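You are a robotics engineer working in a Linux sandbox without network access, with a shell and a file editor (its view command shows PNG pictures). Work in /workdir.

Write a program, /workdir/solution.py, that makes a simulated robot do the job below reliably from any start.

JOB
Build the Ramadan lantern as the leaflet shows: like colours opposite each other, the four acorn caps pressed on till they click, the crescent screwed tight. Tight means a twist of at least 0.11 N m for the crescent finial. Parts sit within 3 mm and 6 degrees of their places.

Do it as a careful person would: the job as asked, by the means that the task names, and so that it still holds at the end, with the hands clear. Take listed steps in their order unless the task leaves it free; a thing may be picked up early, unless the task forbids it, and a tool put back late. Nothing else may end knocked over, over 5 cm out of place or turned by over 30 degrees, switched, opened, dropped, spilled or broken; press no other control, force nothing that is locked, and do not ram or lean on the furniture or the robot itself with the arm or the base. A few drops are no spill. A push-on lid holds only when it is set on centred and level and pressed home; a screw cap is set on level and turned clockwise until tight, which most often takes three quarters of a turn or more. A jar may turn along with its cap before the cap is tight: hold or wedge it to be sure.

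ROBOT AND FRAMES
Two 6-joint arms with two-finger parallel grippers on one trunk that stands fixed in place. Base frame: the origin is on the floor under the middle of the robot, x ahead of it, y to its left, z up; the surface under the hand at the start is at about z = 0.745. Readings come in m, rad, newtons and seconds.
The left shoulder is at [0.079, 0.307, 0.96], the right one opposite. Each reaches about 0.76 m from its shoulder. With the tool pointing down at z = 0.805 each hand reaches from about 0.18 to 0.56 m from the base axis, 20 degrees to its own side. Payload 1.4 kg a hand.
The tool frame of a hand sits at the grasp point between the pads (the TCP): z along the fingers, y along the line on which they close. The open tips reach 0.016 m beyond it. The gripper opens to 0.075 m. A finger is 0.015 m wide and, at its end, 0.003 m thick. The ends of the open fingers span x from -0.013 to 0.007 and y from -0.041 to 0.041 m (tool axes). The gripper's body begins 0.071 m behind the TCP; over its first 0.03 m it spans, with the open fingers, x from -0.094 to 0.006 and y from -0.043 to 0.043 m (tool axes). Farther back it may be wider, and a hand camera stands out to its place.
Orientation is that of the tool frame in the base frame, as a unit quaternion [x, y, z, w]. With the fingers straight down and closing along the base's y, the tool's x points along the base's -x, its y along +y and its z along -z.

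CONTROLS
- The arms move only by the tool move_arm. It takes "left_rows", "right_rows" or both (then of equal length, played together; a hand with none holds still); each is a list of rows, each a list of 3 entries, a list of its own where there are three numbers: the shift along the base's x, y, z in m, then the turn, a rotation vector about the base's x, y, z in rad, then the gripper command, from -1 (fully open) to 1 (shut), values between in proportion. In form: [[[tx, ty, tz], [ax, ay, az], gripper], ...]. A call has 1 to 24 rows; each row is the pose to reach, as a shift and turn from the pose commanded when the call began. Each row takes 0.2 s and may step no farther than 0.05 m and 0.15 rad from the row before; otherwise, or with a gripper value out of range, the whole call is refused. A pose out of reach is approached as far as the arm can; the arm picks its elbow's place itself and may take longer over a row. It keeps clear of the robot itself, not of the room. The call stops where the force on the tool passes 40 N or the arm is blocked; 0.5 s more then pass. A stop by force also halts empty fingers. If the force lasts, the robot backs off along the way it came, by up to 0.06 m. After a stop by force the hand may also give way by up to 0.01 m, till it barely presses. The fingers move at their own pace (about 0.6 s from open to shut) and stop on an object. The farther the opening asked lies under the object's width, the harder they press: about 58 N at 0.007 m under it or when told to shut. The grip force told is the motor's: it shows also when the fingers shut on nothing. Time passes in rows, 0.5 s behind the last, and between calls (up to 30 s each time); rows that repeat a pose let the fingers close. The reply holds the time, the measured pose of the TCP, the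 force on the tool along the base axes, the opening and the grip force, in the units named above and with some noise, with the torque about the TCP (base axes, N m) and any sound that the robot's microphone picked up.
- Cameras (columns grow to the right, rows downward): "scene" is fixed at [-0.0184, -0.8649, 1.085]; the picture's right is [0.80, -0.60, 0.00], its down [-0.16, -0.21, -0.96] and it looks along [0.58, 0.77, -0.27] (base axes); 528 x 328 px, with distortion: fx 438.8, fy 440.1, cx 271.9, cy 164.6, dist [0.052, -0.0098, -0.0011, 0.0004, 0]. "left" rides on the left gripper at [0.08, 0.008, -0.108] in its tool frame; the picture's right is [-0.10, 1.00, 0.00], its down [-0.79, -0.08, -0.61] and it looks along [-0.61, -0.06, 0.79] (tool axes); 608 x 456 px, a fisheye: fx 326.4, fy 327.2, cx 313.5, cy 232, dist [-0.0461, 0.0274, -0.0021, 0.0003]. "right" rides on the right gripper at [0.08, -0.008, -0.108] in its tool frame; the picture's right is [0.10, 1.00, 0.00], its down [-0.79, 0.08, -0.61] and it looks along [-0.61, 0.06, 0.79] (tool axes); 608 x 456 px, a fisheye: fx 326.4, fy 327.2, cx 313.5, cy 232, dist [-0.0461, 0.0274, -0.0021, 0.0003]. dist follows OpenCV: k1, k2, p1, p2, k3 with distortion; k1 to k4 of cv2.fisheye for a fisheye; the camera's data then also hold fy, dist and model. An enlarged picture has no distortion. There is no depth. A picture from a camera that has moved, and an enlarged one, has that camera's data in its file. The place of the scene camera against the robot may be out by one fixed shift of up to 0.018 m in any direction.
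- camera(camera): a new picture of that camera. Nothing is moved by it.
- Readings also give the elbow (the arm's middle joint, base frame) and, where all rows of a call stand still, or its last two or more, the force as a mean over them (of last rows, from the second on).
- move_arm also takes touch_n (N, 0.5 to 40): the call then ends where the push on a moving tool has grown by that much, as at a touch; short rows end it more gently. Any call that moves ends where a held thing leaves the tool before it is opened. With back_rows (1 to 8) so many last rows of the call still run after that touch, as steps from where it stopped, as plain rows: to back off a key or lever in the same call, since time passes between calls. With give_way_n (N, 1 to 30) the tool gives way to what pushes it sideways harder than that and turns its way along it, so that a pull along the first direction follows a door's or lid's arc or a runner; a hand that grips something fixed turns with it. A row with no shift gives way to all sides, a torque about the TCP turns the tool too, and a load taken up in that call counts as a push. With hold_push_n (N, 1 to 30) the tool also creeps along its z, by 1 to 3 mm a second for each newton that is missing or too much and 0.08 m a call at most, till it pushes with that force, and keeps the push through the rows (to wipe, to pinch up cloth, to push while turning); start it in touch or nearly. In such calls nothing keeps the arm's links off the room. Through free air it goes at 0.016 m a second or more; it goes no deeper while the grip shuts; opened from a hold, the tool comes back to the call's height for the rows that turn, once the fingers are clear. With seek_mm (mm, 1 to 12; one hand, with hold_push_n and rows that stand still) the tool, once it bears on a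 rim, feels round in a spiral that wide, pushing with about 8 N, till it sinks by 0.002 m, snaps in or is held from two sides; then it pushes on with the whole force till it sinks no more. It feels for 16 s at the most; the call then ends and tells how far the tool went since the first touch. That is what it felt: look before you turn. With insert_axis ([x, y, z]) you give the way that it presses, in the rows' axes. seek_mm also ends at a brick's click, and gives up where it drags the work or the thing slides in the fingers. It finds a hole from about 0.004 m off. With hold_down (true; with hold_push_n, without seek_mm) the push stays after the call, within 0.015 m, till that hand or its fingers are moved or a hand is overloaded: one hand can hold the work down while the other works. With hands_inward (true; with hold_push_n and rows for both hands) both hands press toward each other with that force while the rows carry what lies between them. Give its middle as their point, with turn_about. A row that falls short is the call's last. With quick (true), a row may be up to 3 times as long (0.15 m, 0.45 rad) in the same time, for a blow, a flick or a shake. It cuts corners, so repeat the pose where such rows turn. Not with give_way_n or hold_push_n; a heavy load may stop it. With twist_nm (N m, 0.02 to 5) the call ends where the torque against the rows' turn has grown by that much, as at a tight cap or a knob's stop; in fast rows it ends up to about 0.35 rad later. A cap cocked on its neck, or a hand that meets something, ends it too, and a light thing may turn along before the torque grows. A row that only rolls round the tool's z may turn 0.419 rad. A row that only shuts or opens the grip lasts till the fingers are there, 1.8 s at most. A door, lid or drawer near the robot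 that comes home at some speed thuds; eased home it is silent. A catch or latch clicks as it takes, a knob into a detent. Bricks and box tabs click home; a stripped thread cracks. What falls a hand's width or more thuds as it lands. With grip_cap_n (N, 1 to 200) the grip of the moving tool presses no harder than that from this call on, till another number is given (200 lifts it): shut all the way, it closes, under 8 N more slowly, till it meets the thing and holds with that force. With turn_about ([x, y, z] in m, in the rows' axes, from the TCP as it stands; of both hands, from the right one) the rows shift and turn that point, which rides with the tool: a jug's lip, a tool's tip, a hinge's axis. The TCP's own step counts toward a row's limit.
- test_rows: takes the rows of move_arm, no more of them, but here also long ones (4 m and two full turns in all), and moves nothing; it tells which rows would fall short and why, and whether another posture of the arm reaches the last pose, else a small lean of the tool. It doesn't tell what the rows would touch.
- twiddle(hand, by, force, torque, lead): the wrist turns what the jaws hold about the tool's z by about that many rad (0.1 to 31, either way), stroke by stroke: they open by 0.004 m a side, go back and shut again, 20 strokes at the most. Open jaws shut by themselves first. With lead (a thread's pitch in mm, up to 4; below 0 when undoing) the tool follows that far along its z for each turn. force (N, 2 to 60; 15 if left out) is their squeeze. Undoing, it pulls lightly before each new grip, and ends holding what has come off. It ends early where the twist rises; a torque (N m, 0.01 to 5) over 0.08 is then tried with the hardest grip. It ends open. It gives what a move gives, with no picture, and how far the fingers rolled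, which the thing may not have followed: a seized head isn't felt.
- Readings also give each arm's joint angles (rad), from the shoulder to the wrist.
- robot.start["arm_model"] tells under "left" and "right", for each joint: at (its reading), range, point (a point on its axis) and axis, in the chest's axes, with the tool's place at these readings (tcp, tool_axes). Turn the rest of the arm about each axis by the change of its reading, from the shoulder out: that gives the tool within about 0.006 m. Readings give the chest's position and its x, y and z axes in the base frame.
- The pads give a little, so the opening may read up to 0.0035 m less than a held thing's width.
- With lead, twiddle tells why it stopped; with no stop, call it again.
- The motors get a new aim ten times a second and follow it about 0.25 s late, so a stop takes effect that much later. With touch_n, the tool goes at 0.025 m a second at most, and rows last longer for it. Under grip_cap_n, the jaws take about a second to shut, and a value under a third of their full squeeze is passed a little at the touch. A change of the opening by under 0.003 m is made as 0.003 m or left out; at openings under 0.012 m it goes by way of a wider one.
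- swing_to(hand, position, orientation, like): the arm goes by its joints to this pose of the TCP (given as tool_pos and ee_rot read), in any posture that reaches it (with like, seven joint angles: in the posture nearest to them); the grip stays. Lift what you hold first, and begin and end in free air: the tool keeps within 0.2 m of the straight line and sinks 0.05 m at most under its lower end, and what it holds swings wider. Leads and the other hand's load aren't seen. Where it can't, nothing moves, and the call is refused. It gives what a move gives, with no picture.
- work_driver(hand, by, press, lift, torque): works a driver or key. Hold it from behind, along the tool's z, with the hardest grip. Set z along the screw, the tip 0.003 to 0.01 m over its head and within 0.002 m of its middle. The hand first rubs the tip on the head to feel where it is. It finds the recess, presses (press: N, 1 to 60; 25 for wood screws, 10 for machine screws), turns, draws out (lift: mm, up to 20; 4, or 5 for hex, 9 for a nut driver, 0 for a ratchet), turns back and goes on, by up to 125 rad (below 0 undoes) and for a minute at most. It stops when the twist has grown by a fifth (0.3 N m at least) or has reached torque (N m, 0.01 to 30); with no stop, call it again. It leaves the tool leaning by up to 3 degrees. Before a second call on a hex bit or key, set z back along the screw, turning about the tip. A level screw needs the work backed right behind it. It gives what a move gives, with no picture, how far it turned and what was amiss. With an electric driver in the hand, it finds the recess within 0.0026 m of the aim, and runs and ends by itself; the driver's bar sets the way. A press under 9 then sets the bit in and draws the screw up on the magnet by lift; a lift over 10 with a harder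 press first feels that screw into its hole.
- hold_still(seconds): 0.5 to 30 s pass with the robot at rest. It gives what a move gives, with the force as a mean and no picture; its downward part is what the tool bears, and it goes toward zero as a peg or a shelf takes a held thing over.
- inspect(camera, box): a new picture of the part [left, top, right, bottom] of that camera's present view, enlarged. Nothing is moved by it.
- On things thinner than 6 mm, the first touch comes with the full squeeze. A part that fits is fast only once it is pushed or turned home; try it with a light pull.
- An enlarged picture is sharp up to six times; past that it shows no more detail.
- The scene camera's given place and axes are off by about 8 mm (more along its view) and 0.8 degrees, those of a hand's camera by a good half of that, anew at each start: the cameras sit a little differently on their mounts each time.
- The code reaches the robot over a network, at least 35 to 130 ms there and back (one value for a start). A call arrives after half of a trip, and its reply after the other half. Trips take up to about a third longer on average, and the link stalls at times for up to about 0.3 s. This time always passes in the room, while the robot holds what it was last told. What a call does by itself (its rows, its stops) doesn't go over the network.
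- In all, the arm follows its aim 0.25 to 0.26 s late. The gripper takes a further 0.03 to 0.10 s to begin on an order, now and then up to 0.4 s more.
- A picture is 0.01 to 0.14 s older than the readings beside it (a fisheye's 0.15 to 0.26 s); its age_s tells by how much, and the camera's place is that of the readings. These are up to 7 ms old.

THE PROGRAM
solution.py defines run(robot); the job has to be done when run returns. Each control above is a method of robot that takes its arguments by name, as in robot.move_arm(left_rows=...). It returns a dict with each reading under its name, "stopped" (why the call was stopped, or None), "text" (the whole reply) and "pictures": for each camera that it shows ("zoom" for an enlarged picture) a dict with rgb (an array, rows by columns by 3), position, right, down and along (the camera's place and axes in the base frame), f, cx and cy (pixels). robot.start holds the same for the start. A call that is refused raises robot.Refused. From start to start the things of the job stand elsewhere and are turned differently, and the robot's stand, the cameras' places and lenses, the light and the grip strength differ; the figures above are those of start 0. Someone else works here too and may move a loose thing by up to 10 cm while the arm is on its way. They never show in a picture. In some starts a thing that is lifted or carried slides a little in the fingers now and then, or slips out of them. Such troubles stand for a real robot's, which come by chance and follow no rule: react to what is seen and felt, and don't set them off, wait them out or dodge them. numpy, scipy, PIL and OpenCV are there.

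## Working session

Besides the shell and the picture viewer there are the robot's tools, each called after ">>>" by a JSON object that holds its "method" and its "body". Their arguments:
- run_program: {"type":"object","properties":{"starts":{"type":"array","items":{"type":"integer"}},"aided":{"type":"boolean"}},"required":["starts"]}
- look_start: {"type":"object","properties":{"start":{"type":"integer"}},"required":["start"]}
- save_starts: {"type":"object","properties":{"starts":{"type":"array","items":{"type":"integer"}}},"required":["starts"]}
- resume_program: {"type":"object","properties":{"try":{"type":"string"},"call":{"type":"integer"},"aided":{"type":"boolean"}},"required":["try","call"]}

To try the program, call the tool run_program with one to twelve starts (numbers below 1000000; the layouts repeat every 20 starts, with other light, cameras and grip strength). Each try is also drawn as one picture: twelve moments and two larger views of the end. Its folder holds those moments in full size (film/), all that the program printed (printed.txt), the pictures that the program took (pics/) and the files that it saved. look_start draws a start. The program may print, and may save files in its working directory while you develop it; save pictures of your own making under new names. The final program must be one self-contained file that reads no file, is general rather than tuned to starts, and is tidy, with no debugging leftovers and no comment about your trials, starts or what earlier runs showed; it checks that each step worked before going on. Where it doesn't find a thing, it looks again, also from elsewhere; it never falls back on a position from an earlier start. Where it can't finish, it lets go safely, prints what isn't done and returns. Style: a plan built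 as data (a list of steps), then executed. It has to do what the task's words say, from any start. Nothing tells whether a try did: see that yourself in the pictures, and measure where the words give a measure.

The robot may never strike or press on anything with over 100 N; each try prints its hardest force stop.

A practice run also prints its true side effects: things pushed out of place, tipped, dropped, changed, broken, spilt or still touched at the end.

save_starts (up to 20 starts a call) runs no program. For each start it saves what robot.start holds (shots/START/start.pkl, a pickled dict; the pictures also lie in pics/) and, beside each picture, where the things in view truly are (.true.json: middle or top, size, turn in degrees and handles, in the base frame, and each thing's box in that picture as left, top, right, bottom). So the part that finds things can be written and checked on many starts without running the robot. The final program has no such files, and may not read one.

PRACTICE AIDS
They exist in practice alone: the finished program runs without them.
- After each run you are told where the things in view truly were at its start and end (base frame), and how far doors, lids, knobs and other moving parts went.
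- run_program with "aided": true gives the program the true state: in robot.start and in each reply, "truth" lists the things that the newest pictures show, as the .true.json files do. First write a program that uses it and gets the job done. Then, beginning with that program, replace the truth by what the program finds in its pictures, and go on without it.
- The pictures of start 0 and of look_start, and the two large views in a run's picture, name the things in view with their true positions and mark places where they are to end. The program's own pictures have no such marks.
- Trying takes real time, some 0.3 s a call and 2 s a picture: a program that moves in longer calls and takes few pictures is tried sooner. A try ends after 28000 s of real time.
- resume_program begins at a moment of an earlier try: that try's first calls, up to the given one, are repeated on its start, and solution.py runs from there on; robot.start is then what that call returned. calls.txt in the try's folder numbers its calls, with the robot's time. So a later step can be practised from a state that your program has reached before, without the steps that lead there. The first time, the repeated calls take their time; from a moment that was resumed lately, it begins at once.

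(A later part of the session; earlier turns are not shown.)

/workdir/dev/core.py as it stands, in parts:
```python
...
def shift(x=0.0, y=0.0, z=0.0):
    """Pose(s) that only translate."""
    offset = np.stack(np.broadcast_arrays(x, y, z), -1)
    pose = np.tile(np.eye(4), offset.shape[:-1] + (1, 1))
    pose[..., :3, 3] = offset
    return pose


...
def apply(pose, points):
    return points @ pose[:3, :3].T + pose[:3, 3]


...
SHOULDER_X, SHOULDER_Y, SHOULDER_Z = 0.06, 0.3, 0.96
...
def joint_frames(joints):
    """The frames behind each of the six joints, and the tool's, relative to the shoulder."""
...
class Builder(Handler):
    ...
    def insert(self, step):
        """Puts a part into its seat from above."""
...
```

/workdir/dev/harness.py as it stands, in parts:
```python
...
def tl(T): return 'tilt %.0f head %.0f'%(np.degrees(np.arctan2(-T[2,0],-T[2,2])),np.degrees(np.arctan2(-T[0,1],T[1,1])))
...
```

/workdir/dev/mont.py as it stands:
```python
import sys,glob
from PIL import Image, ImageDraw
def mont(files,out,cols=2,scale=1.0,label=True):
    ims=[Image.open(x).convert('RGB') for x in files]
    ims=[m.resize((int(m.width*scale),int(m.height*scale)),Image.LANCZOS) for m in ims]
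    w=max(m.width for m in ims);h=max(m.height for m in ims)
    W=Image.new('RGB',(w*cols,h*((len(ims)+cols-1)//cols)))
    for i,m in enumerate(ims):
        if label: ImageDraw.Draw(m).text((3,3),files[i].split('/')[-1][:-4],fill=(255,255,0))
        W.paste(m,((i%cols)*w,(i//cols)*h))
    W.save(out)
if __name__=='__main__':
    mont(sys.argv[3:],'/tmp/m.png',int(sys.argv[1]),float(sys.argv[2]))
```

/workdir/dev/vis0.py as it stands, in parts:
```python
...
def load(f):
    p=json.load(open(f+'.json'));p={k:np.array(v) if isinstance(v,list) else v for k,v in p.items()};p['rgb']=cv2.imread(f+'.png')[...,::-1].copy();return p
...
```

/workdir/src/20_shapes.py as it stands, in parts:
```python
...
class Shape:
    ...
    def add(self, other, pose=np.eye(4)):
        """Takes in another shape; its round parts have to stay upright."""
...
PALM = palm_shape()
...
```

View /tmp/m.png

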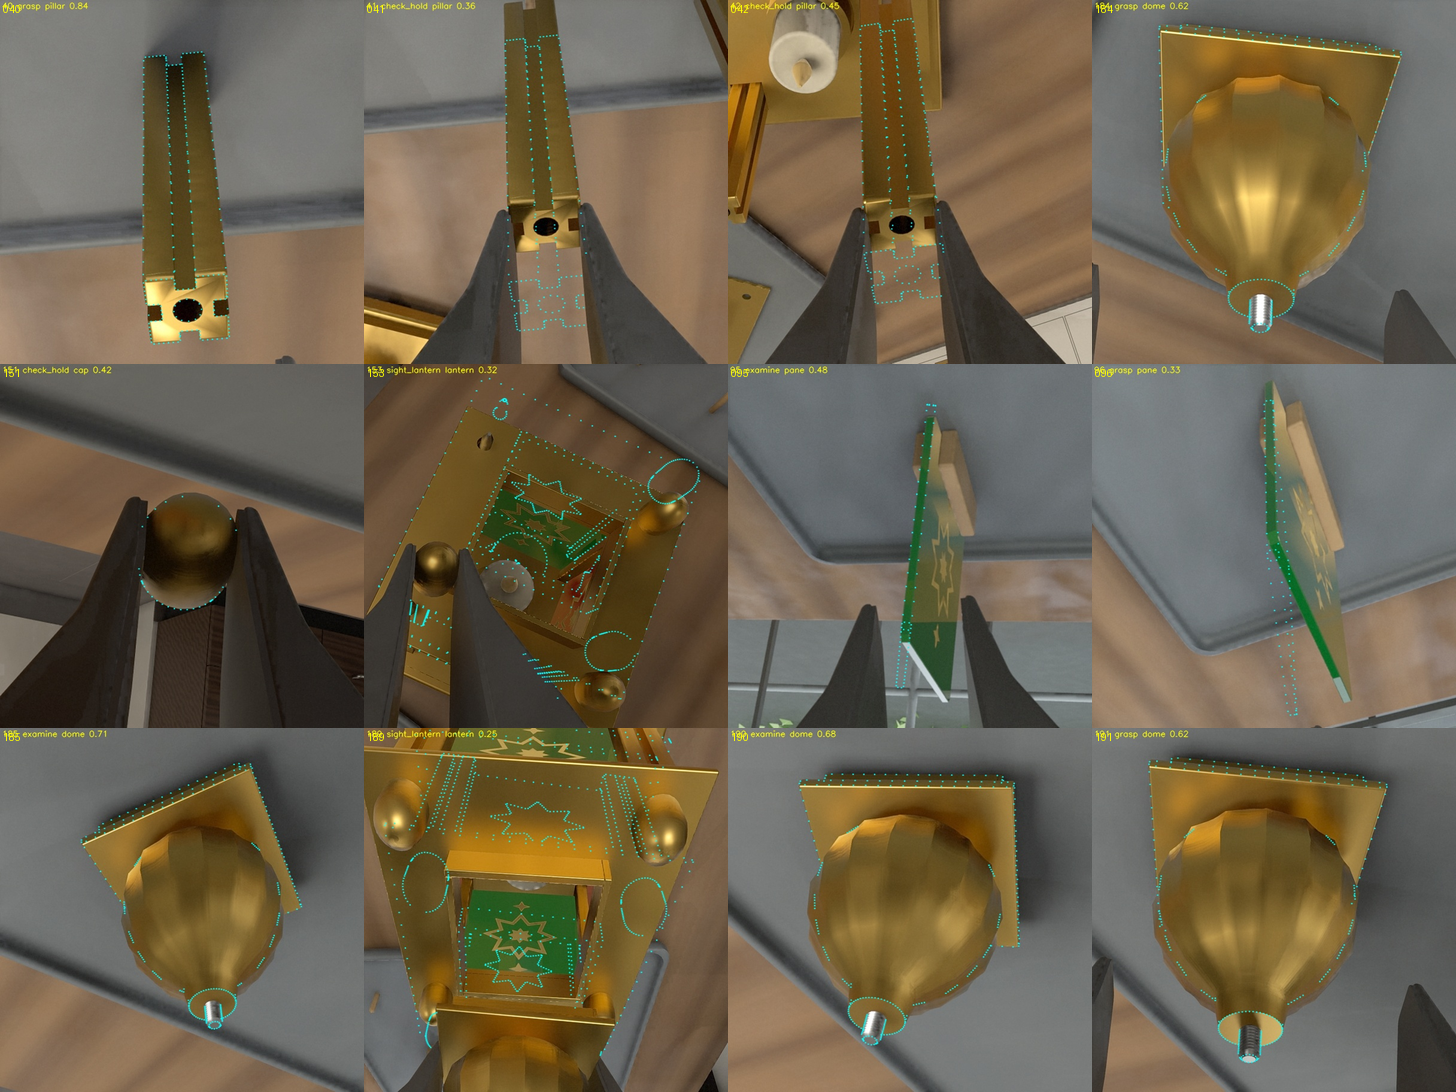

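```bash
cd /workdir; dev/said 030_start21 "pillar" 17 7 1 | cut -c1-130; echo; dev/said 030_start22 "base" 10 8 1 | cut -c1-170;  echo; dev/said 030_start24 "dome" 27 7 1 | cut -c1-130; echo; dev/said 030_start27 "dome" 13 5 1 | cut -c1-130
```

```text
 366.1 fit028 sight_lantern lantern q0.73 n691 s1.0 [0.9,0.6,0.1,-0.1,0,0.1] far-0.00
 366.1 fit029 check_seat pillar q0.80 n306 s0.8 [0.1,0.1,0.1,-0,0.2,0.5] far+0.00
 366.1 STEP 5 slide pillar 2 over its rod
 370.2 fit030 examine pillar q0.81 n353 s0.8 [-0.5,-0.4,0,0.2,-0.2,55] 
 370.2 > grasp pillar left at [0.402 0.214 0.798] tilt 30 head -1 cost 0.55
 374.6 fit031 grasp pillar q0.80 n351 s1.2 [0.3,0.5,0.7,-0,-0.1,0.2] far-0.00
 381.4 reach_down n12 off [0.7,0.5,0.4,-0.1,-0.1,0.1] z 91.6 w 28.8 
 385.1 fit032 check_hold pillar q0.82 n335 s1.5 [-0.7,0.2,-0.1,-0.2,-0.1,0.2] far+0.01
 388.8 > carry tilt 30 head -67 room 0.34
 388.8 fit033 check_hold pillar q0.82 n332 s1.1 [0,-0.2,0.1,0.2,0.2,0.2] far+0.02
 388.8 fit034 sight_lantern lantern q0.77 n279 s1.4 [-1.3,-0.6,0.3,-0,0,-0.1] far+0.00
 393.1 fit035 check_hold pillar q0.85 n332 s0.4 [-0.1,-0,0.2,0,0,0] far-0.00
 393.1 fit036 sight_lantern lantern q0.76 n301 s0.7 [0.4,0.6,-0,0.1,0,0.1] far+0.00
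 399.5 feel_down n10 off [1.3,0.9,-2.3,-0.1,-0.1,0] z 198.8 w 15.6 
 404.7 insert n23 off [0.3,-0.4,0,-0.1,0.1,-0] z 104.7 w 15.6 
 407.2 feel_down n9 off [1,0.2,0.2,-0.1,-0,0.2] z 100.1 w 15.6 
 412.0 feel_down n21 off [-0.7,-0.5,0.4,-0.1,0,-0.1] z 100.2 w 15.6 
 412.0 SAID While trying to slide pillar 2 over its rod: the pillar does not go in
 418.8 > carry tilt 30 head -66 room 0.35
 418.8 fit037 check_hold pillar q0.83 n333 s0.6 [1.3,-0.4,1.9,0.3,0.2,0.1] FAR near0.60
 418.8 fit038 sight_lantern lantern q0.76 n269 s0.6 [-0.3,-0.6,0.1,-0,-0,-0] far+0.00
 422.8 fit039 check_hold pillar q0.84 n333 s0.3 [-0.1,0,0.1,-0,-0,-0] far-0.00
 422.8 fit040 sight_lantern lantern q0.76 n293 s0.8 [0.7,0.4,0.2,-0,-0,0.1] far+0.01
 429.2 feel_down n10 off [0.7,0.6,-0.4,-0.2,-0.1,0.1] z 203.3 w 15.6 
 434.4 insert n23 off [-1.2,-1.4,3.1,-0.3,-0.1,-0.1] z 110.3 w 15.6 

 0.0 STEP 0 look over the table
 157.2 stock [0.472 0.112] [('plate',536,-83),('dome',559,-197),('pane',539,415),('pane',423,557),('pane',413,419),('pane',543,519),('pillar',565,319),('pillar',503,321),
 157.2 STEP 1 draw the base within reach
 157.2 > drag left [0.472 0.112] 116 -> [0.334 0.101] 145
 157.2 > clasp base left tilt 0 head -109 cost 0.68 yaw 90 z 0.0
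 177.5 fit001 sight_lantern base q0.68 n572 s0.9 [-0.9,-0.1,-0,-0,0,-0.2] far-0.00
 186.4 reach_down n24 off [-0,1.3,0.2,0,0,0] z 77.2 w 17.5 
 189.3 drag n6 off [-0.8,-1.6,1,-0.3,0,-0.2] z 77.9 w 4.6 
 196.3 drag n29 off [10.9,-4.7,1.5,-1.1,-2,-0.6] z 78.5 w 4.6 
 204.7 fit002 examine base q0.25 n544 s1.3 [4.1,-1.5,-0.1,-0.1,-0.3,51] 
 204.7 SAID While trying to draw the base within reach: the base is not where it was
 260.8 stock [0.344 0.068] [('plate',536,-83),('dome',559,-197),('pane',539,419),('pane',413,521),('pane',411,419),('pane',541,519),('pillar',565,319),('pillar',437,321),
 260.8 STEP 2 set the candle holder into the base
 274.4 fit003 examine holder q0.93 n159 s1.2 [2.5,-0.8,0.4,-0.3,-0.2,0.1] 
 274.4 > grasp candle holder right at [ 0.431 -0.136 0.759] tilt 20 head 21 cost 0.56
 278.0 fit004 grasp holder q0.87 n159 s1.6 [1.3,-0,0.2,0.2,-0.2,0.7] far+0.01
 284.5 reach_down n12 off [-0.2,-2.2,-0.7,-0.1,0.4,-0.2] z 30.2 w 53.1 
 286.8 reach_down n9 off [0.4,0.8,0.1,-0.1,0.1,0.1] z 31.0 w 53.1 
 290.4 fit005 check_hold holder q0.77 n146 s1.7 [0.9,0.1,-0,-0.3,0.1,0.1] far+0.00

1477.0 reach_down n9 off [1.6,0.4,2.1,-0.3,-0.4,0] z 22.8 w 71.1 
1481.0 fit190 check_hold dome q0.68 n271 s1.2 [-1.3,-0.6,-2.4,-0.2,-1.2,0.7] FAR near0.47
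1484.6 > carry tilt 29 head 34 room 0.59
1484.6 fit191 check_hold dome q0.66 n272 s1.4 [0.2,-0,0.1,-0.5,0.3,-0.1] far+0.02
1484.6 fit192 sight_lantern lantern q0.58 n743 s3.4 [-0.1,1,1.1,-0.1,0.2,-0.2] far+0.01
1489.5 fit193 check_hold dome q0.67 n272 s0.7 [0.1,0.1,-0,-0.2,0.2,-0] far+0.00
1489.5 fit194 sight_lantern lantern q0.63 n747 s3.9 [0.1,1.2,1.4,-0.1,0.2,0.2] far+0.01
1501.8 feel_down n10 off [-1.9,-0.3,3.4,-0.3,-0.1,0.2] z 142.1 w 57.1 
1506.5 feel_down n21 off [1.4,-0.6,3.3,0.1,-0.6,-0.1] z 142.0 w 57.1 
1509.3 feel_down n11 off [-2.6,0.3,-2.1,-0.4,0.3,0.4] z 144.1 w 57.1 
1511.8 feel_down n10 off [-1.3,2,3.6,0.5,0,0.2] z 142.4 w 57.1 
1516.6 feel_down n21 off [-1.1,4.2,3.6,0.6,-0.6,0.6] z 142.3 w 57.1 
1519.6 feel_down n12 off [-1.7,1.6,-2.1,-0.3,0.1,0.2] z 144.1 w 57.1 
1522.1 feel_down n10 off [-0.2,3.3,3.5,0.5,-0.4,0.2] z 142.3 w 57.1 
1526.9 feel_down n21 off [-0.2,3.3,3.5,0.7,-0.5,0.2] z 142.3 w 57.1 
1529.7 feel_down n11 off [-1.9,-0.3,-1.8,-0.2,0.3,0.1] z 144.5 w 57.1 
1532.2 feel_down n10 off [0.9,1.4,3.6,0.6,-0.2,0] z 142.4 w 57.1 
1537.0 feel_down n21 off [0.4,2.5,3.6,0.9,-0.2,0] z 142.3 w 57.1 
1539.9 feel_down n12 off [-2.6,1.1,-2.6,-0.4,0.2,0.5] z 143.7 w 57.1 
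1542.5 feel_down n10 off [-1.5,3.3,3.5,0.6,-0.1,0.4] z 142.2 w 57.1 
1547.2 feel_down n21 off [-0.7,3.6,3.5,0.5,-0.4,0.5] z 142.2 w 57.1 
1550.2 feel_down n12 off [-3.3,-0.1,-2.3,-0.3,0.4,0.4] z 143.9 w 57.1 
1552.7 feel_down n10 off [-2,1.4,3.5,0.5,0.2,0.2] z 142.3 w 57.1 
1557.5 feel_down n21 off [0.1,2.2,3.7,0.5,-0.5,0.2] z 142.5 w 57.1 
1560.7 feel_down n13 off [-1.9,-0.8,-2,-0.5,0.3,0.2] z 144.3 w 57.1 
1563.2 feel_down n10 off [-1.8,-1.3,3.3,-0.3,0.3,0.3] z 142.1 w 57.1 
1568.0 feel_down n21 off [-0.8,2.9,3.6,0.5,-0.5,0.3] z 142.4 w 57.1 
1568.0 SAID While trying to set the dome into the collar: the dome does not go in
1571.9 > carry tilt 30 head 34 room 0.59
1571.9 fit195 check_hold dome q0.64 n271 s0.3 [-0,0.1,-0,-0,-0,-0] far+0.01
1571.9 fit196 sight_lantern lantern q0.59 n739 s5.5 [0.3,-0.3,2.1,-0.1,0.3,-0.1] far+0.03
1576.6 fit197 check_hold dome q0.63 n272 s0.4 [-0,0,0,0.1,-0,0.1] far+0.00
1576.6 fit198 sight_lantern lantern q0.66 n760 s4.6 [0.7,-0.5,1.7,-0.1,0.2,-0] far+0.01
1588.7 feel_down n10 off [-1.6,0.1,3.2,-0.1,-0,0.2] z 142.2 w 57.1 
1593.4 feel_down n21 off [-0.9,-1.2,-3,-0.1,0.1,0] z 136.1 w 57.1 

1399.6 fit187 check_hold dome q0.67 n243 s4.1 [-0.2,-0.6,-1.8,0.1,-0.3,0.2] far-0.01
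1403.3 > carry tilt 20 head 80 room 0.54
1403.3 fit188 check_hold dome q0.67 n243 s0.8 [0.2,-0.2,-0.1,0.1,-0.1,0.2] far+0.00
1403.3 fit189 sight_lantern lantern q0.66 n886 s2.8 [-0.7,2.9,-0.1,-0,0.2,0.3] far-0.00
1408.1 fit190 check_hold dome q0.68 n242 s0.2 [-0.1,0,0,-0,-0.1,0] far+0.00
1408.1 fit191 sight_lantern lantern q0.68 n786 s1.6 [0.8,-0.7,-0,0,0.2,-0.2] far-0.00
1420.3 feel_down n10 off [-0.7,-0.6,1.9,-0.3,-0,-0.1] z 139.1 w 57.2 
1425.1 feel_down n21 off [-0.5,-1.6,-3.3,-0.4,0.3,0] z 133.8 w 57.2 
1426.0 insert n2 off [0.4,-1.4,0.2,0.1,0.4,-0.1] z 133.8 w 57.2 
1428.1 feel_down n7 off [0.7,-1.9,-0.3,-0.1,0.2,-0.2] z 133.9 w 57.2 
1429.7 release n5 off [-0.2,0.7,-0.2,0.1,0,0.1] z 133.6 w 57.2 
1432.6 fit192 sight_lantern lantern q0.65 n761 s1.8 [1,-0.5,0,0.1,0.2,-0.3] far-0.00
1432.6 fit193 check_seat dome q0.61 n152 s4.0 [-0.4,-0.3,7,7.2,-0.4,0.5] FAR near0.51
1432.6 SAID While trying to set the dome into the collar: the dome does not sit in its place
1436.1 fit194 <genexpr> dome q0.63 n281 s1.2 [0.2,2.1,-1.2,0.7,-0.8,-0.5] far+0.01
1436.1 fit195 examine dome q0.64 n281 s0.5 [0.2,2.1,-1.2,0.7,-0.8,-0.5] 
1436.1 fit196 sight_lantern lantern q0.69 n988 s1.1 [-0.7,0.7,-0.2,-0,0.1,0.1] far+0.00
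1436.1 fit197 check_seat dome q0.63 n161 s2.8 [0.5,-0.1,1.1,0.2,0.5,-0.2] far+0.05
1436.1 STEP 18 screw the crescent onto the dome
```

```bash
cd /workdir; dev/said 030_start28 "free way" 4 8 1 | cut -c1-130; echo; dev/said 030_start29 "short" 4 3 1 | cut -c1-230;  echo; dev/said 030_start30 "red pane" 27 1 1 | cut -c1-130;  dev/lg 030_start30 | awk '/STEP 9/{f=1} /STEP 10/{f=0} f' | grep -E "watch|SAID|grasp|put_|carry" | cut -c1-150; cat src/10_kin.py | sed -n 1,105p
```

```text
 634.7 fit071 check_hold pane q0.70 n76 s0.9 [0.1,0.2,0,-0.2,0.1,0.2] far+0.00
 637.7 > carry tilt 10 head -115 room 0.24
 637.7 fit072 check_hold pane q0.78 n76 s0.3 [-0.2,-0,0.1,-0.1,-0.1,0] far+0.00
 637.7 fit073 sight_lantern lantern q0.72 n1674 s2.0 [-0.4,-0.8,0.1,-0.2,0.2,-0.1] far+0.00
 641.6 SAID While trying to slide a red pane into the grooves: there is no free way for the right hand
 644.9 > carry tilt 10 head -115 room 0.24
 644.9 fit074 check_hold pane q0.74 n76 s0.2 [-0.1,-0,0.1,-0,-0,0] far+0.00
 644.9 fit075 sight_lantern lantern q0.72 n1672 s1.9 [0.2,0.3,-0.1,-0.2,0.2,-0] far+0.00
 649.0 SAID While trying to slide a red pane into the grooves: there is no free way for the right hand
 652.3 > carry tilt 10 head -115 room 0.24
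 652.3 fit076 check_hold pane q0.78 n76 s0.2 [-0,-0,0.1,-0,0,0] far+0.00
 652.3 fit077 sight_lantern lantern q0.73 n1676 s1.8 [-0.3,-0.1,-0.1,-0.2,0.2,-0] far+0.00
 656.3 SAID While trying to slide a red pane into the grooves: there is no free way for the right hand

1545.2 fit179 examine cap q0.86 n131 s1.6 [-6.7,-11.7,-1.5,0.9,-1,139.5] 
1545.2 > grasp acorn cap left at [ 0.265 -0.096 0.756] tilt -10 head -130 cost 2.66
1557.7 fit180 grasp cap q0.69 n87 s2.9 [-2.6,-1.4,1.3,-0.6,-0.6,-0.2] far+0.02
1558.9 ! move_arm None {'left hand out of reach,approached as far as the arm can': "row 1 (row 1: the arm would meet the robot's body; short by 0.014 m and 0.017 rad)"}
1558.9 SAID While trying to press acorn cap 4 onto its rod: the left arm was stopped: it fell short
1560.6 ! move_arm None {'left hand out of reach,approached as far as the arm can': "row 1 (row 1: the arm would meet the robot's body; short by 0.012 m and 0.017 rad)"}
1574.0 fit181 examine cap q0.85 n127 s0.3 [1.9,-0.1,0.3,-0.2,0,-0.4] 
1574.0 > grasp acorn cap left at [ 0.264 -0.097 0.758] tilt -10 head -131 cost 2.34

 474.2 fit052 sight_lantern lantern q0.69 n477 s2.2 [-1.7,-0.3,-0.2,-0.1,0.2,0] far-0.00
 478.4 fit053 check_hold pillar q0.75 n272 s0.7 [-0.1,-0,-0.1,-0,-0.2,-0.1] far+0.01
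 478.4 fit054 sight_lantern lantern q0.67 n464 s1.3 [0.3,-0.2,0.1,-0.1,0.2,0.1] far+0.01
 484.8 feel_down n10 off [0.2,-0.1,-2.2,0.2,-0.2,-0] z 198.4 w 15.6 
 489.9 insert n23 off [0.1,-0.2,1.2,-0.2,-0.2,-0.3] z 105.3 w 15.6 
 492.3 feel_down n9 off [-0.1,-0.6,-1.8,0.1,0,-0.2] z 97.6 w 15.6 
 493.9 release n5 off [-0.2,-0.7,-0.2,0.1,0.1,-0.2] z 97.4 w 15.6 
 499.7 fit055 sight_lantern lantern q0.71 n375 s2.1 [-0.5,-1,0.2,-0.1,0.2,-0.3] far-0.02
 499.7 fit056 check_seat pillar q0.81 n256 s0.8 [-0.2,0.2,-0.3,-0,-0,0.2] far+0.03
 499.7 STEP 8 slide a red pane into the grooves
 505.1 fit057 examine pane q0.63 n211 s4.7 [1.4,0.6,2.5,-0.5,0.9,-179.6] 
 505.1 > grasp red pane left at [0.445 0.463 0.797] tilt -21 head -94 cost 0.95
 510.9 fit058 grasp pane q0.67 n80 s2.2 [-1,0.1,0.9,0.1,-0.5,-0.2] far+0.03
 517.5 reach_down n12 off [-0,-1,-1.2,-0.2,0.1,-0.2] z 87.8 w 17.7 
 521.0 fit059 check_hold pane q0.71 n71 s2.1 [-0.6,-0.4,-0.5,0,0.1,-0.2] far+0.00
 528.0 > carry tilt -20 head 58 room 0.10
 528.0 fit060 check_hold pane q0.77 n72 s0.5 [0.1,-0.2,-0,0,0.1,0.2] far+0.00
 528.0 fit061 sight_lantern lantern q0.67 n1253 s2.1 [1.2,1.5,0.2,-0.2,0,-0.2] far+0.00
 533.2 fit062 sight_lantern lantern q0.68 n1535 s3.7 [1.1,1.3,1.3,0,0.1,-0] far+0.02
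 537.9 fit063 watch pane q0.63 n176 s1.0 [-0.5,1.2,0.8,0.3,0.2,-0.1] own [0.8,1.1,0.8,0.3,-0.1,-0.1]
 537.9 fit064 sight_lantern lantern q0.66 n1276 s2.0 [-1,-1.8,0,-0.1,0,-0.1] far+0.00
 542.5 fit065 check_hold pane q0.73 n72 s2.5 [0.5,-1.1,0.9,0.3,0.1,-0] far+0.00
 542.5 fit066 sight_lantern lantern q0.67 n1200 s1.6 [0.5,0.5,0.3,-0.2,-0,0.1] far+0.00
 554.3 feel_down n10 off [-0.4,-0.1,-0.7,0.3,-0.2,-0.1] z 181.7 w 2.0 
 558.5 insert n18 off [0.2,-0.4,14,-0.5,-0.3,-0] z 112.4 w 2.0 
 560.4 feel_down n7 off [-0.6,-1.3,13.9,-0.5,-0.3,-0.2] z 112.8 w 2.0 
 565.2 feel_down n21 off [-1.4,-2.2,13.4,-0.8,-0.1,-0] z 112.3 w 2.0 
 565.2 SAID While trying to slide a red pane into the grooves: the red pane does not go in
 571.4 > carry tilt -20 head 58 room 0.09
 746.9 > grasp red pane left at [0.555 0.348 0.795] tilt 20 head 85 cost 0.90
 753.4 fit094 grasp pane q0.61 n111 s3.0 [0.4,2.1,1.4,0.1,-0.2,0.2] far+0.04
 775.8 > carry tilt 20 head -122 room 0.26
 784.6 fit099 watch pane q0.65 n158 s1.3 [-0.4,-0.8,-0.6,0.2,-0.1,-0.7] own [0.9,0.1,-0.6,0,0.2,-0.7]
# ---------------------------------------------------------------------------- kinematics

SHOULDER_X, SHOULDER_Y, SHOULDER_Z = 0.06, 0.3, 0.96
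JOINT_AXES = (Z, Y, Y, Y, X, Z)
LINKS = ((0.02, 0, 0), (0, 0, 0.264), (-0.06, 0, 0.245), (0, 0, 0.074), (0, 0, 0), (0.044, 0, 0.1663))
JOINT_LOW = np.array([-1.9, -1.536, 0.035, -1.536, -1.536, -2.06])
JOINT_HIGH = np.array([1.9, 2.06, 3.05, 1.536, 1.536, 2.06])
JOINT_MIDDLE = np.array([0.0, 0.5, 1.5, 1.0, 0.0, 0.0])
JOINT_STIFFNESS = np.array([80.0, 80.0, 80.0, 10.0, 10.0, 10.0])
LINK_MASSES = ((1, 1.25, (0, 0, 0.132)), (2, 0.9, (-0.05, 0, 0.125)), (3, 0.45, (0, 0, 0.055)),
               (4, 0.35, (0, 0, 0.005)), (5, 0.46, (0.012, 0, 0.099)))


def joint_frames(joints):
    """The frames behind each of the six joints, and the tool's, relative to the shoulder."""
    frames, pose = [], np.eye(4)
    for index, (axis, link) in enumerate(zip(JOINT_AXES, LINKS)):
        frames.append(pose @ turn(axis, joints[..., index]))
        pose = frames[-1] @ shift(*link)
    return frames + [pose]


def solve_joints(tool):
    """Joint angles for tool pose(s) relative to the shoulder; NaN where the arm is too short."""
    wrist = (tool @ shift(*-np.array(LINKS[5])))[..., :3, 3]
    swing = np.arctan2(wrist[..., 1], wrist[..., 0])
    local = turn(Z, -swing) @ tool
    pitch = np.arctan2(local[..., 0, 2], local[..., 2, 2]) % (2 * np.pi)
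    out = np.hypot(wrist[..., 0], wrist[..., 1]) - LINKS[0][0] - LINKS[3][2] * np.sin(pitch)
    up = wrist[..., 2] - LINKS[3][2] * np.cos(pitch)
    upper, fore = LINKS[1][2], np.linalg.norm(LINKS[2])
    cosine = (out ** 2 + up ** 2 - upper ** 2 - fore ** 2) / (2 * upper * fore)
    bend = np.arccos(np.where(np.abs(cosine) < 1, cosine, np.nan))
    lift = np.arctan2(out, up) - np.arctan2(fore * np.sin(bend), upper + fore * np.cos(bend))
    elbow = bend - np.arctan2(LINKS[2][0], LINKS[2][2])
    return np.stack([swing, lift, elbow, pitch - lift - elbow, -np.arcsin(local[..., 1, 2].clip(-1, 1)),
                     np.arctan2(local[..., 1, 0], local[..., 1, 1])], -1)


def joint_room(joints):
    """How far (rad) postures are from a joint limit or a stretched elbow; negative if out of reach."""
    room = np.minimum(joints - JOINT_LOW, JOINT_HIGH - joints).min(-1)
    return np.nan_to_num(np.minimum(room, 0.5 * (joints[..., 2] - 0.55)), nan=-1.0)


def gravity_torques(joints):
    frames = joint_frames(joints)
    torques = np.zeros(joints.shape)
    for link, mass, centre in LINK_MASSES:
        place = (frames[link] @ shift(*centre))[..., :3, 3]
        for j in range(link + 1):
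            lever, axis = place - frames[j][..., :3, 3], frames[j][..., :3, JOINT_AXES[j]]
            torques[..., j] += 9.81 * mass * (axis[..., 0] * lever[..., 1] - axis[..., 1] * lever[..., 0])
    return torques


def strain_for(joints, force, point):
    """How far the commands have to pass the joints for a point of the tool to push with that force."""
    *frames, tool = joint_frames(joints)
    place = (tool @ shift(*point))[..., :3, 3]
    levers = [np.cross(frame[..., :3, axis], place - frame[..., :3, 3]) for frame, axis in zip(frames, JOINT_AXES)]
    return np.stack([(lever * force).sum(-1) for lever in levers], -1) / JOINT_STIFFNESS


class ArmModel:
    """Where the tool and its camera truly are, given the motors' readings.

    The rows of `errors` are the joints' zero offsets, gain errors, play and sag under torque, the
    misplacement of the arm's stand and that of the camera on the hand.
    """
    USUAL = 1e-3 * np.array([[0, 0, 0, 0, 0, 0], [0, -5.7, -5.3, -3.6, 3.8, -0.3], [3.0, 2.4, 3.3, 1.0, 4.9, 2.8],
                             [0, 1.0, 0.7, 4.0, -2.2, 0], [0, 0, 0, 0, 0, 0], [0, 0, 0, 0, 0, 0]])
    SPREAD = 1e-3 * np.array([[35, 35, 35, 35, 35, 35], [1.5, 2.5, 3, 2, 2, 0.7], [0.5, 2, 2, 1, 0.8, 0.7],
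                              [0.5, 0.8, 0.8, 2.4, 1.8, 1.7], [25, 25, 2.5, 8, 6, 40], [3.6, 3.6, 4.2, 5.5, 5.5, 5.5]])
    PLAY_TORQUE = 0.17

    def __init__(self, shoulder, nominal_mount, errors=USUAL):
        self.shoulder, self.nominal_mount, self.errors = shoulder, nominal_mount, errors
        self.stand = nudged(shoulder, errors[4])
        self.mount = nudged(nominal_mount, errors[5])

    def with_errors(self, errors):
        return ArmModel(self.shoulder, self.nominal_mount, errors)

    def joint_errors(self, joints, strain=0.0):
        offset, gain, play, sag = self.errors[:4]
        torque = gravity_torques(joints) + JOINT_STIFFNESS * strain
        return offset + gain * (joints - JOINT_MIDDLE) - play * np.tanh(torque / self.PLAY_TORQUE) - sag * torque

    def tool(self, joints, strain=0.0):
        """The true tool pose; strain is the commanded joint angles less the measured ones."""
        return self.stand @ joint_frames(joints + self.joint_errors(joints, strain))[-1]

    def frames(self, joints):
        """Roughly where the frames behind the joints and that of the tool are."""
        return self.stand @ np.array(joint_frames(joints + self.errors[0]))

    def joints(self, tool):
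        """The readings at which the tool truly has the given pose(s)."""
        true = solve_joints(inverse(self.stand) @ tool)
        return true - self.joint_errors(true - self.errors[0])

    def room(self, tool):
        """Roughly how much room the joints have at the given pose(s) of the tool."""
        return joint_room(solve_joints(inverse(self.stand) @ tool) - self.errors[0])
```

```bash
cd /workdir; dev/lg 030_start30 | awk '$1>566 && $1<745' | grep -vE "check_hold|sight_l"| cut -c1-130; dev/lg 030_start30 NONE | awk '$1>554 && $1<566'; grep "feel_down\|insert" runs/030_start30/log.txt | awk '$1>554 && $1<566' | cut -c1-140;  rm -f /tmp/m.png; R=runs/030_start; python3 dev/mont.py 4 0.6 ${R}30/fits/063.jpg ${R}30/fits/066.jpg ${R}30/fits/067.jpg ${R}30/fits/070.jpg ${R}22/fits/002.jpg ${R}24/fits/194.jpg ${R}24/fits/193.jpg ${R}27/fits/193.jpg
```

```text
 571.4 > carry tilt -20 head 58 room 0.09
 581.3 fit070 watch pane q0.65 n181 s0.4 [0.5,0.3,0.6,0.4,-0.4,-0.1] own [0.5,-0.3,0.6,-0.2,-0.6,-0.1]
 597.5 feel_down n10 off [-0.3,-0.6,-2.2,0.4,-0.1,-0.2] z 180.6 w 2.0 
 601.7 insert n18 off [-0.1,-0.4,13.4,-0.5,-0.2,0] z 112.2 w 2.0 
 603.7 feel_down n7 off [-0.3,-1.1,13.1,-0.7,-0,0.1] z 112.4 w 2.0 
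 608.5 feel_down n21 off [-0.4,-0.8,12.6,-0.7,-0.1,-0] z 111.9 w 2.0 
 608.5 SAID While trying to slide a red pane into the grooves: the red pane does not go in
 609.3 relax n1 off [-0.9,-1,0.9,-0.1,0,-0.1] z 111.6 w 2.0 M [0.12,0,-0.01] 
 614.6 > carry tilt -20 head 58 room 0.09
 628.0 fit077 watch pane q0.70 n181 s0.7 [0.1,-1.1,0.7,-0.6,-0.1,-0.1] own [-0.9,-0.7,0.7,-0.4,0.4,-0.1]
 641.8 feel_down n10 off [0.5,0.5,-3.3,0.4,-0,0.2] z 179.3 w 2.0 
 646.0 insert n18 off [0.4,-0.2,14,-0.8,-0.4,0.2] z 112.6 w 2.0 
 648.0 feel_down n7 off [0.7,-0.2,13.4,-0.7,-0.2,0.3] z 112.5 w 2.0 
 652.8 feel_down n21 off [0.7,-0.3,13,-0.8,-0.1,0.3] z 112.1 w 2.0 
 652.8 SAID While trying to slide a red pane into the grooves: the red pane does not go in
 653.5 relax n1 off [-0.7,-0.2,1,-0,0.2,-0] z 111.9 w 2.0 M [0.06,-0.06,-0.04] 
 657.7 > put_down [0.5 0.15 0.745]
 660.5 > carry tilt -20 head 60 room 0.45
 669.4 put_down n12 off [0.8,0.1,4.1,0,-0.3,-0.1] z 81.3 w 2.0 
 671.0 release n5 off [-0,0.1,-0.1,0.1,0,-0] z 81.1 w 2.0 
 677.9 fit081 examine pane q0.76 n211 s2.6 [1.1,0.5,-2.1,0.7,0.1,-179.9] 
 677.9 > grasp red pane right at [0.402 0.161 0.789] tilt 30 head 60 cost 1.67
 686.9 fit082 grasp pane q0.62 n111 s3.0 [-1.9,2.2,0,0.2,0,0.2] far-0.02
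 696.0 reach_down n12 off [0.9,0.6,1.2,0.2,-0.1,0] z 81.5 w 17.7 
 702.4 > carry tilt 30 head 57 room 0.48
 710.4 fit087 watch pane q0.57 n192 s1.9 [1.2,-1.6,-0.6,-0.3,-0.5,0.6] own [-0.7,-1.8,-0.6,-0.6,-0,0.6]
 726.7 feel_down n10 off [-0.8,0.3,-1.7,-0.3,-0,0.1] z 183.3 w 2.0 
 730.8 insert n18 off [-0.5,-0.5,0.2,-0.1,0,0] z 101.1 w 2.0 
 732.8 feel_down n7 off [-0.3,-0.5,-2.5,-0.3,0.1,-0.1] z 99.0 w 2.0 
 734.4 release n5 off [-0.2,0.9,0.3,0,-0.1,0.2] z 99.2 w 2.0 
 739.9 fit092 check_seat pane q0.83 n64 s1.6 [-0.3,0.6,0.4,0,0.1,0.4] far+0.02
 739.9 STEP 9 slide a red pane into the grooves
 554.3 feel_down n10 off [-0.4,-0.1,-0.7,0.3,-0.2,-0.1] z 181.7 w 2.0 
 558.5 insert n18 off [0.2,-0.4,14,-0.5,-0.3,-0] z 112.4 w 2.0 
 560.4 feel_down n7 off [-0.6,-1.3,13.9,-0.5,-0.3,-0.2] z 112.8 w 2.0 
 565.2 feel_down n21 off [-1.4,-2.2,13.4,-0.8,-0.1,-0] z 112.3 w 2.0 
 565.2 SAID While trying to slide a red pane into the grooves: the red pane does not go in
 554.3      feel_down   n10 off [-0.4, -0.1, -0.7, 0.3, -0.2, -0.1] z 181.7 F [1.5, -0.8, 0.6] w 2.0  
 558.5      insert      n18 off [0.2, -0.4, 14.0, -0.5, -0.3, -0.0] z 112.4 F [-2.3, 1.1, 5.1] w 2.0  
 560.4      feel_down   n7  off [-0.6, -1.3, 13.9, -0.5, -0.3, -0.2] z 112.8 F [-0.6, 0.3, 5.4] w 2.0  
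 565.2      feel_down   n21 off [-1.4, -2.2, 13.4, -0.8, -0.1, -0.0] z 112.3 F [1.8, -0.7, 3.6] w 2.0  
```

View /tmp/m.png

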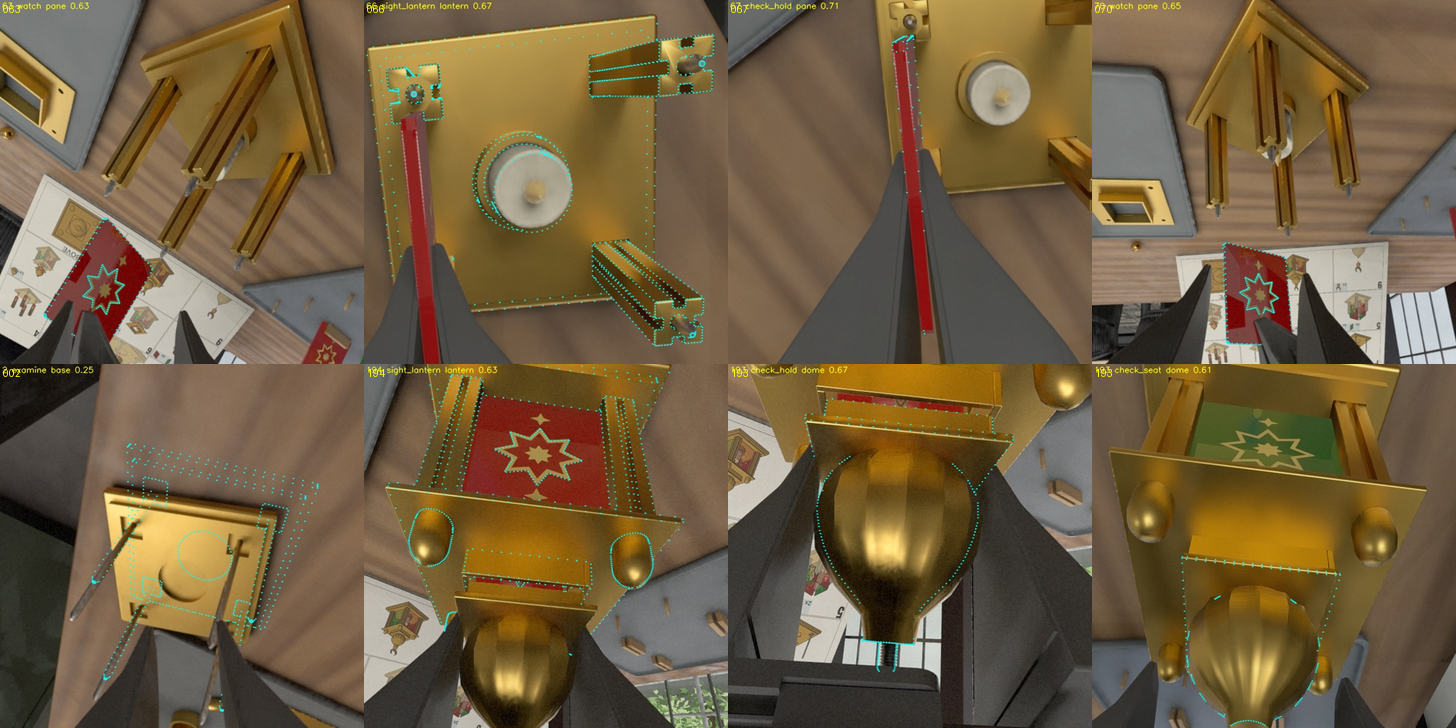

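```bash
cd /workdir; sed -n '/^def fingers_shape/,$p' src/20_shapes.py; grep -c "robot's body" runs/0[12]*/log.txt runs/030*/log.txt | grep -v ":0"; grep -h "out of reach" runs/0[23]*/log.txt | sed 's/.*row [0-9]*: //; s/; short.*//' | sort | uniq -c; export OMP_NUM_THREADS=1; cat > /tmp/t2.py <<'EOF'
import sys; sys.path.insert(0,'/workdir/dev')
from harness import *
def dist(P,lo,hi): 
    d=np.maximum(lo-P,P-hi);return np.where((d>0).any(-1),np.linalg.norm(d.clip(0),axis=-1),d.max(-1))
lo,hi=np.array([-1,-.6,0]),np.array([.145,.6,.895])
rows=[]
for f in sorted(glob.glob('/workdir/runs/0[23]*/calls.pkl')):
    C=pickle.load(open(f,'rb'));L=open(f[:-9]+'log.txt').read().splitlines()
    T=[float(l.split()[0]) for l in L if "robot's body" in l]
    for c in C:
        t,name,cmd,q=c[:4];side=1 if name=='right' else -1
        F=shift(SHOULDER_X,-side*SHOULDER_Y,SHOULDER_Z)@np.array(joint_frames(q))
        if F[-1][0,3]>.42 and F[4][0,3]>.33: continue
        bad=any(abs(t-x)<.06 for x in T)
        palm=dist(apply(F[-1],PALM.corners),lo,hi).min()
        rows.append((bad,palm*1e3,dist(F[4][:3,3],lo,hi)*1e3,dist(F[3][:3,3],lo,hi)*1e3,f.split('/')[-2],t,name,np.round(F[-1][:3,3],3),np.round(F[4][:3,3],3),tl(F[-1])))
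for r in rows:
    if r[0]: print('BAD %.0f %.0f %.0f'%r[1:4],*r[4:])
good=[r for r in rows if not r[0]]
for k in (1,2):
    seen=set()
    for r in sorted(good,key=lambda r:r[k])[:300]:
        key=(r[4],int(r[5]/100))
        if key not in seen and len(seen)<12: seen.add(key);print('ok%d %.0f %.0f %.0f'%(k,*r[1:4]),*r[4:])
EOF
python3 /tmp/t2.py
```

```text
def fingers_shape(gap):
    shape = Shape()
    for side, finger in FINGERS.items():
        shape.add(finger, shift(y=side * gap / 2))
    return shape


def gripper_shape(gap, camera=True):
    shape = fingers_shape(gap).add(PALM)
    if not camera:
        del shape.blocks[-2:]
    return shape
runs/030_start29/log.txt:10
runs/030_start33/log.txt:6
     16 the arm would meet the robot's body
BAD 13 110 173 030_start29 1558.9 left [ 0.263 -0.115  0.819] [ 0.216 -0.159  0.979] tilt -7 head -134
BAD 14 107 170 030_start29 1560.6 left [ 0.263 -0.116  0.816] [ 0.216 -0.16   0.976] tilt -7 head -134
BAD 13 114 179 030_start29 1588.4 left [ 0.262 -0.118  0.826] [ 0.214 -0.16   0.986] tilt -7 head -135
BAD 13 114 178 030_start29 1590.3 left [ 0.262 -0.118  0.826] [ 0.214 -0.16   0.985] tilt -7 head -135
BAD 13 109 173 030_start29 1615.5 left [ 0.263 -0.114  0.819] [ 0.215 -0.158  0.978] tilt -7 head -135
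BAD 13 106 169 030_start29 1617.2 left [ 0.264 -0.114  0.814] [ 0.217 -0.157  0.973] tilt -7 head -136
BAD 13 112 177 030_start29 1644.6 left [ 0.263 -0.116  0.824] [ 0.215 -0.158  0.983] tilt -7 head -135
BAD 13 112 176 030_start29 1646.5 left [ 0.263 -0.116  0.823] [ 0.214 -0.158  0.983] tilt -7 head -135
BAD 13 110 173 030_start29 1669.9 left [ 0.264 -0.117  0.819] [ 0.216 -0.159  0.979] tilt -7 head -135
BAD 13 99 160 030_start29 1671.8 left [ 0.263 -0.113  0.804] [ 0.216 -0.16   0.963] tilt -8 head -135
BAD 15 97 161 030_start33 1379.8 right [ 0.27  -0.052  0.811] [ 0.205 -0.04   0.97 ] tilt -8 head 172
BAD 13 96 161 030_start33 1393.6 right [ 0.269 -0.055  0.814] [ 0.202 -0.043  0.972] tilt -9 head 172
BAD 13 97 163 030_start33 1406.2 right [ 0.269 -0.053  0.816] [ 0.201 -0.043  0.974] tilt -8 head 172
BAD 13 97 163 030_start33 1407.8 right [ 0.269 -0.053  0.816] [ 0.201 -0.043  0.974] tilt -8 head 172
BAD 14 96 160 030_start33 1418.3 right [ 0.269 -0.053  0.813] [ 0.203 -0.04   0.971] tilt -8 head 172
BAD 14 98 162 030_start33 1431.0 right [ 0.269 -0.053  0.813] [ 0.205 -0.038  0.972] tilt -7 head 171
ok1 10 155 179 030_start29 1693.3 right [ 0.263 -0.102  0.788] [ 0.29  -0.151  0.951] tilt 20 head 45
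ok1 11 151 169 030_start29 1701.2 right [ 0.264 -0.101  0.774] [ 0.291 -0.151  0.936] tilt 20 head 45
ok1 13 114 179 030_start29 1589.3 left [ 0.262 -0.118  0.826] [ 0.214 -0.16   0.986] tilt -7 head -135
ok1 13 98 163 030_start33 1405.0 right [ 0.269 -0.053  0.817] [ 0.201 -0.043  0.975] tilt -9 head 172
ok1 13 110 179 030_start30 1803.3 right [0.331 0.088 0.903] [0.19  0.121 0.995] tilt 72 head -16
ok1 14 96 161 030_start33 1394.4 right [ 0.269 -0.054  0.814] [ 0.202 -0.043  0.972] tilt -9 head 172
ok1 24 149 180 030_start30 172.6 right [ 0.283 -0.006  0.814] [ 0.267 -0.047  0.981] tilt 29 head 57
ok1 26 161 179 030_start29 224.3 right [ 0.303 -0.115  0.774] [ 0.298 -0.133  0.945] tilt 20 head 42
ok1 27 174 207 030_start26 1667.9 left [ 0.347 -0.18   0.828] [ 0.292 -0.157  0.989] tilt 35 head -18
ok1 28 156 181 030_start33 230.4 left [ 0.301 -0.053  0.777] [ 0.291 -0.042  0.949] tilt 20 head -46
ok1 29 202 239 025_start14 1080.2 right [ 0.262 -0.336  0.769] [ 0.346 -0.316  0.918] tilt -15 head 8
ok1 31 190 230 030_start22 862.3 left [0.346 0.088 0.85 ] [0.293 0.08  1.013] tilt 32 head 20
ok2 49 77 144 030_start28 1335.2 right [0.328 0.069 0.879] [0.189 0.134 0.957] tilt -48 head 154
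ok2 16 84 150 030_start30 1823.9 right [0.332 0.085 0.875] [0.19  0.117 0.966] tilt 73 head -16
ok2 42 91 128 030_start22 1012.3 right [ 0.306 -0.105  0.765] [ 0.233 -0.066  0.915] tilt -14 head 152
ok2 14 93 158 030_start33 1395.6 right [ 0.27  -0.051  0.811] [ 0.202 -0.04   0.969] tilt -9 head 173
ok2 27 94 83 030_start29 1759.4 right [ 0.306 -0.016  0.871] [ 0.216 -0.135  0.956] tilt 75 head 51
ok2 34 94 89 023_start5 950.3 right [ 0.345 -0.069  0.864] [ 0.216 -0.135  0.957] tilt 72 head 28
ok2 14 96 160 030_start33 1419.1 right [ 0.269 -0.053  0.813] [ 0.203 -0.04   0.971] tilt -8 head 172
ok2 40 97 86 023_start5 1408.2 right [ 0.345 -0.068  0.863] [ 0.221 -0.144  0.954] tilt 73 head 32
ok2 43 97 80 030_start30 1946.9 right [0.295 0.    0.887] [ 0.218 -0.136  0.959] tilt 80 head 60
ok2 38 100 93 023_start5 1391.1 right [ 0.344 -0.07   0.871] [ 0.219 -0.145  0.962] tilt 73 head 32
ok2 39 102 90 030_start30 1112.7 right [0.294 0.002 0.89 ] [ 0.218 -0.132  0.967] tilt 78 head 60
ok2 51 103 91 030_start22 1527.2 right [0.325 0.007 0.874] [ 0.225 -0.103  0.96 ] tilt 75 head 50
```

```bash
cd /workdir; export OMP_NUM_THREADS=1; dev/lg 030_start32 | tail -8 | cut -c1-150; sed -n '/^def finger_shape/,/^def fingers_shape/p' src/20_shapes.py; sed -n '/^def base_shape/,/^def tray_shape/p' src/20_shapes.py; rm -f /tmp/m.png; python3 dev/mont.py 3 0.6 $(ls runs/030_start32/fits/*.jpg | tail -3)
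```

```text
 762.0 SAID While trying to slide pillar 4 over its rod: the pillar cannot be got at
 767.0 fit058 examine pillar q0.68 n349 s0.2 [-95.8,0.4,-0.5,0.9,2.3,-179.9] 
 767.0 SAID While trying to slide pillar 4 over its rod: the pillar cannot be got at
 772.1 fit059 examine pillar q0.58 n327 s0.6 [95.1,0.5,1,0.8,2.1,-179.7] 
 772.1 SAID While trying to slide pillar 4 over its rod: the pillar cannot be got at
 777.0 fit060 examine pillar q0.63 n332 s0.2 [-94.6,0.2,-1.5,-0.9,-1.7,179.7] 
 777.0 SAID While trying to slide pillar 4 over its rod: the pillar cannot be got at
 777.0 TROUBLE 6 tries have failed
def finger_shape(side):
    """One finger with its pad at y = 0, from the sections (z, far edge in x, thickness)."""
    shape = Shape()
    for low, high in ((0, 3), (2, 4), (3, 6)):
        shape.block([(x, side * y, z) for z, far, thick in FINGER_SECTIONS[low:high] for x in (6, far) for y in (0, thick)])
    return shape


def palm_shape():
    """The finger rail, the motor, the wrist and the camera on its bracket."""
    shape = Shape().slab(rectangle(-94, 6, -43, 43), -88, -63).slab(ring(33, 12) + (-44, 0), -200, -88)
    shape.slab(rectangle(-20, 75, -25, 25), -135, -108)
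    return shape.slab(rectangle(60, 112, -30, 30), -145, -93)


FINGERS = {side: finger_shape(side) for side in (1, -1)}
PALM = palm_shape()


def fingers_shape(gap):
def base_shape():
    shape = Shape(2.5).prism(square(61.4), 4, 11).prism(square(56), 11, BASE_TOP).circle(20.5, BASE_TOP)
    for centre in square(ROD_OFFSET):
        shape.outline(square(8.25, centre), BASE_TOP)
        shape.turned([(2.4, BASE_TOP), (2.4, 115), (0.7, ROD_TIP)], centre).circle(0.7, ROD_TIP, centre=centre, rim=True)
    return shape


def holder_shape():
    shape = Shape().turned([(19.95, 0.8), (19.95, 18)]).slab(ring(19, 12), 0, 1)
    return shape.circle(19.95, 18, rim=True).circle(19.95, 0.8, -1, rim=True).circle(16.3, 18)


def candle_shape():
    shape = Shape().turned([(15, 3), (15, 46)]).turned([(2, 46), (4.6, 53), (0.4, 62.5)]).slab(ring(14.5, 12), 0, 3)
    return shape.circle(14.9, 46, rim=True).circle(15, 3, -1, rim=True)


def pillar_shape(half=7.8, groove=2.0, core=5.1):
    section = np.vstack(quarter_turns([(half, -groove), (core, -groove), (core, groove), (half, groove), (half, half)]))
    shape = Shape(1.8).prism(section, 0, 95, convex=False).slab(square(core), 0, 95)
    for post in quarter_turns(rectangle(groove, half, groove, half)):
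        shape.slab(post, 0, 95)
    for end, up in ((0, -1), (95, 1)):
        shape.circle(2.7, end, up)
    return shape


def pane_shape(half=34.2, height=88.4, cut=1.8):
    face = [(half, cut), (half, height - cut), (half - cut, height), (cut - half, height),
            (-half, height - cut), (-half, cut), (cut - half, 0), (half - cut, 0)]
    star = ring(1, 16) * np.tile([21.3, 12.8], 8)[:, None] + (0, height / 2)
    flat = Shape(2.5).prism(face, -1.5, 1.5).outline(star, 1.6).outline(star, -1.6, -1)
    return Shape().add(flat, turn(X, np.pi / 2))


def top_shape(half=53.8, thick=3.0, collar=27.9, mouth=25.4):
    shape = Shape(2.5).prism(square(half), 0, thick, convex=False).prism(square(collar), thick, 16, convex=False)
    shape.outline(square(mouth), 16)
    for side in quarter_turns(rectangle(mouth, half, -half, half)):
        shape.slab(side, 0, thick)
    for wall in quarter_turns(rectangle(mouth, collar, -collar, collar)):
        shape.slab(wall, 0, 16)
    shape.spacing = 1.0
    for centre in square(ROD_OFFSET):
        shape.circle(3, thick, centre=centre).circle(3, 0, -1, centre)
    return shape


def cap_shape():
    shape = Shape(1.5).turned([(7.05, 0), (7.42, 2.8), (7.42, 10.5)]).domed(7.42, 10.5, 19.45, 1.85)
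    shape.spacing = 1.0
    return shape.circle(7.05, 0, -1, rim=True).circle(3.7, 0, -1)


def dome_shape():
    shape = Shape().prism(square(24.75), 0.5, 9).prism(square(29), 9, 11)
    shape.turned([(19.5, 11), (23.4, 15.5), (26.2, 21.5), (26.2, 27.5), (24.6, 33.5), (22.1, 39.5), (18.4, 45.5), (9.6, 54.5)])
    shape.turned([(9.6, 54.5), (7.5, 59), (7.5, 65.4)]).slab(square(24), 0, 1)
    shape.spacing = 0.8
    return shape.circle(7.5, 65.4, rim=True).turned([(2.5, 65.4), (2.5, 72.3), (1.8, 73.2)]).circle(1.8, 73.2, rim=True)


def crescent_shape(middle=32.0, outer=15.0, bite=36.5, inner=11.5, thick=2.5):
    shape = Shape(1.2).turned([(8.45, 0), (8.45, 10.5), (3.05, 18.4)])
    shape.circle(8.45, 0, -1, rim=True).circle(8.45, 10.5, rim=True).circle(3.9, 0, -1)
    apart = bite - middle
    rise = (outer ** 2 - inner ** 2 + apart ** 2) / (2 * apart)
    horn = np.sqrt(outer ** 2 - rise ** 2)
    back, hollow = [np.c_[radius * np.sin(angles), centre - radius * np.cos(angles)] for radius, centre, angles in (
        (outer, middle, np.linspace(-1, 1, 25) * np.arctan2(horn, -rise)),
        (inner, bite, np.linspace(-1, 1, 25) * np.arctan2(horn, apart - rise)))]
    moon = Shape(2.0).prism(np.vstack([back, hollow[-2:0:-1]]), -thick, thick, convex=False)
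    for i in range(0, 24, 3):
        moon.slab(np.vstack([back[i:i + 4], hollow[[i, i + 3]]]), -thick, thick)
    return shape.add(moon, turn(X, np.pi / 2))


def tray_shape(half_x, half_y):
```

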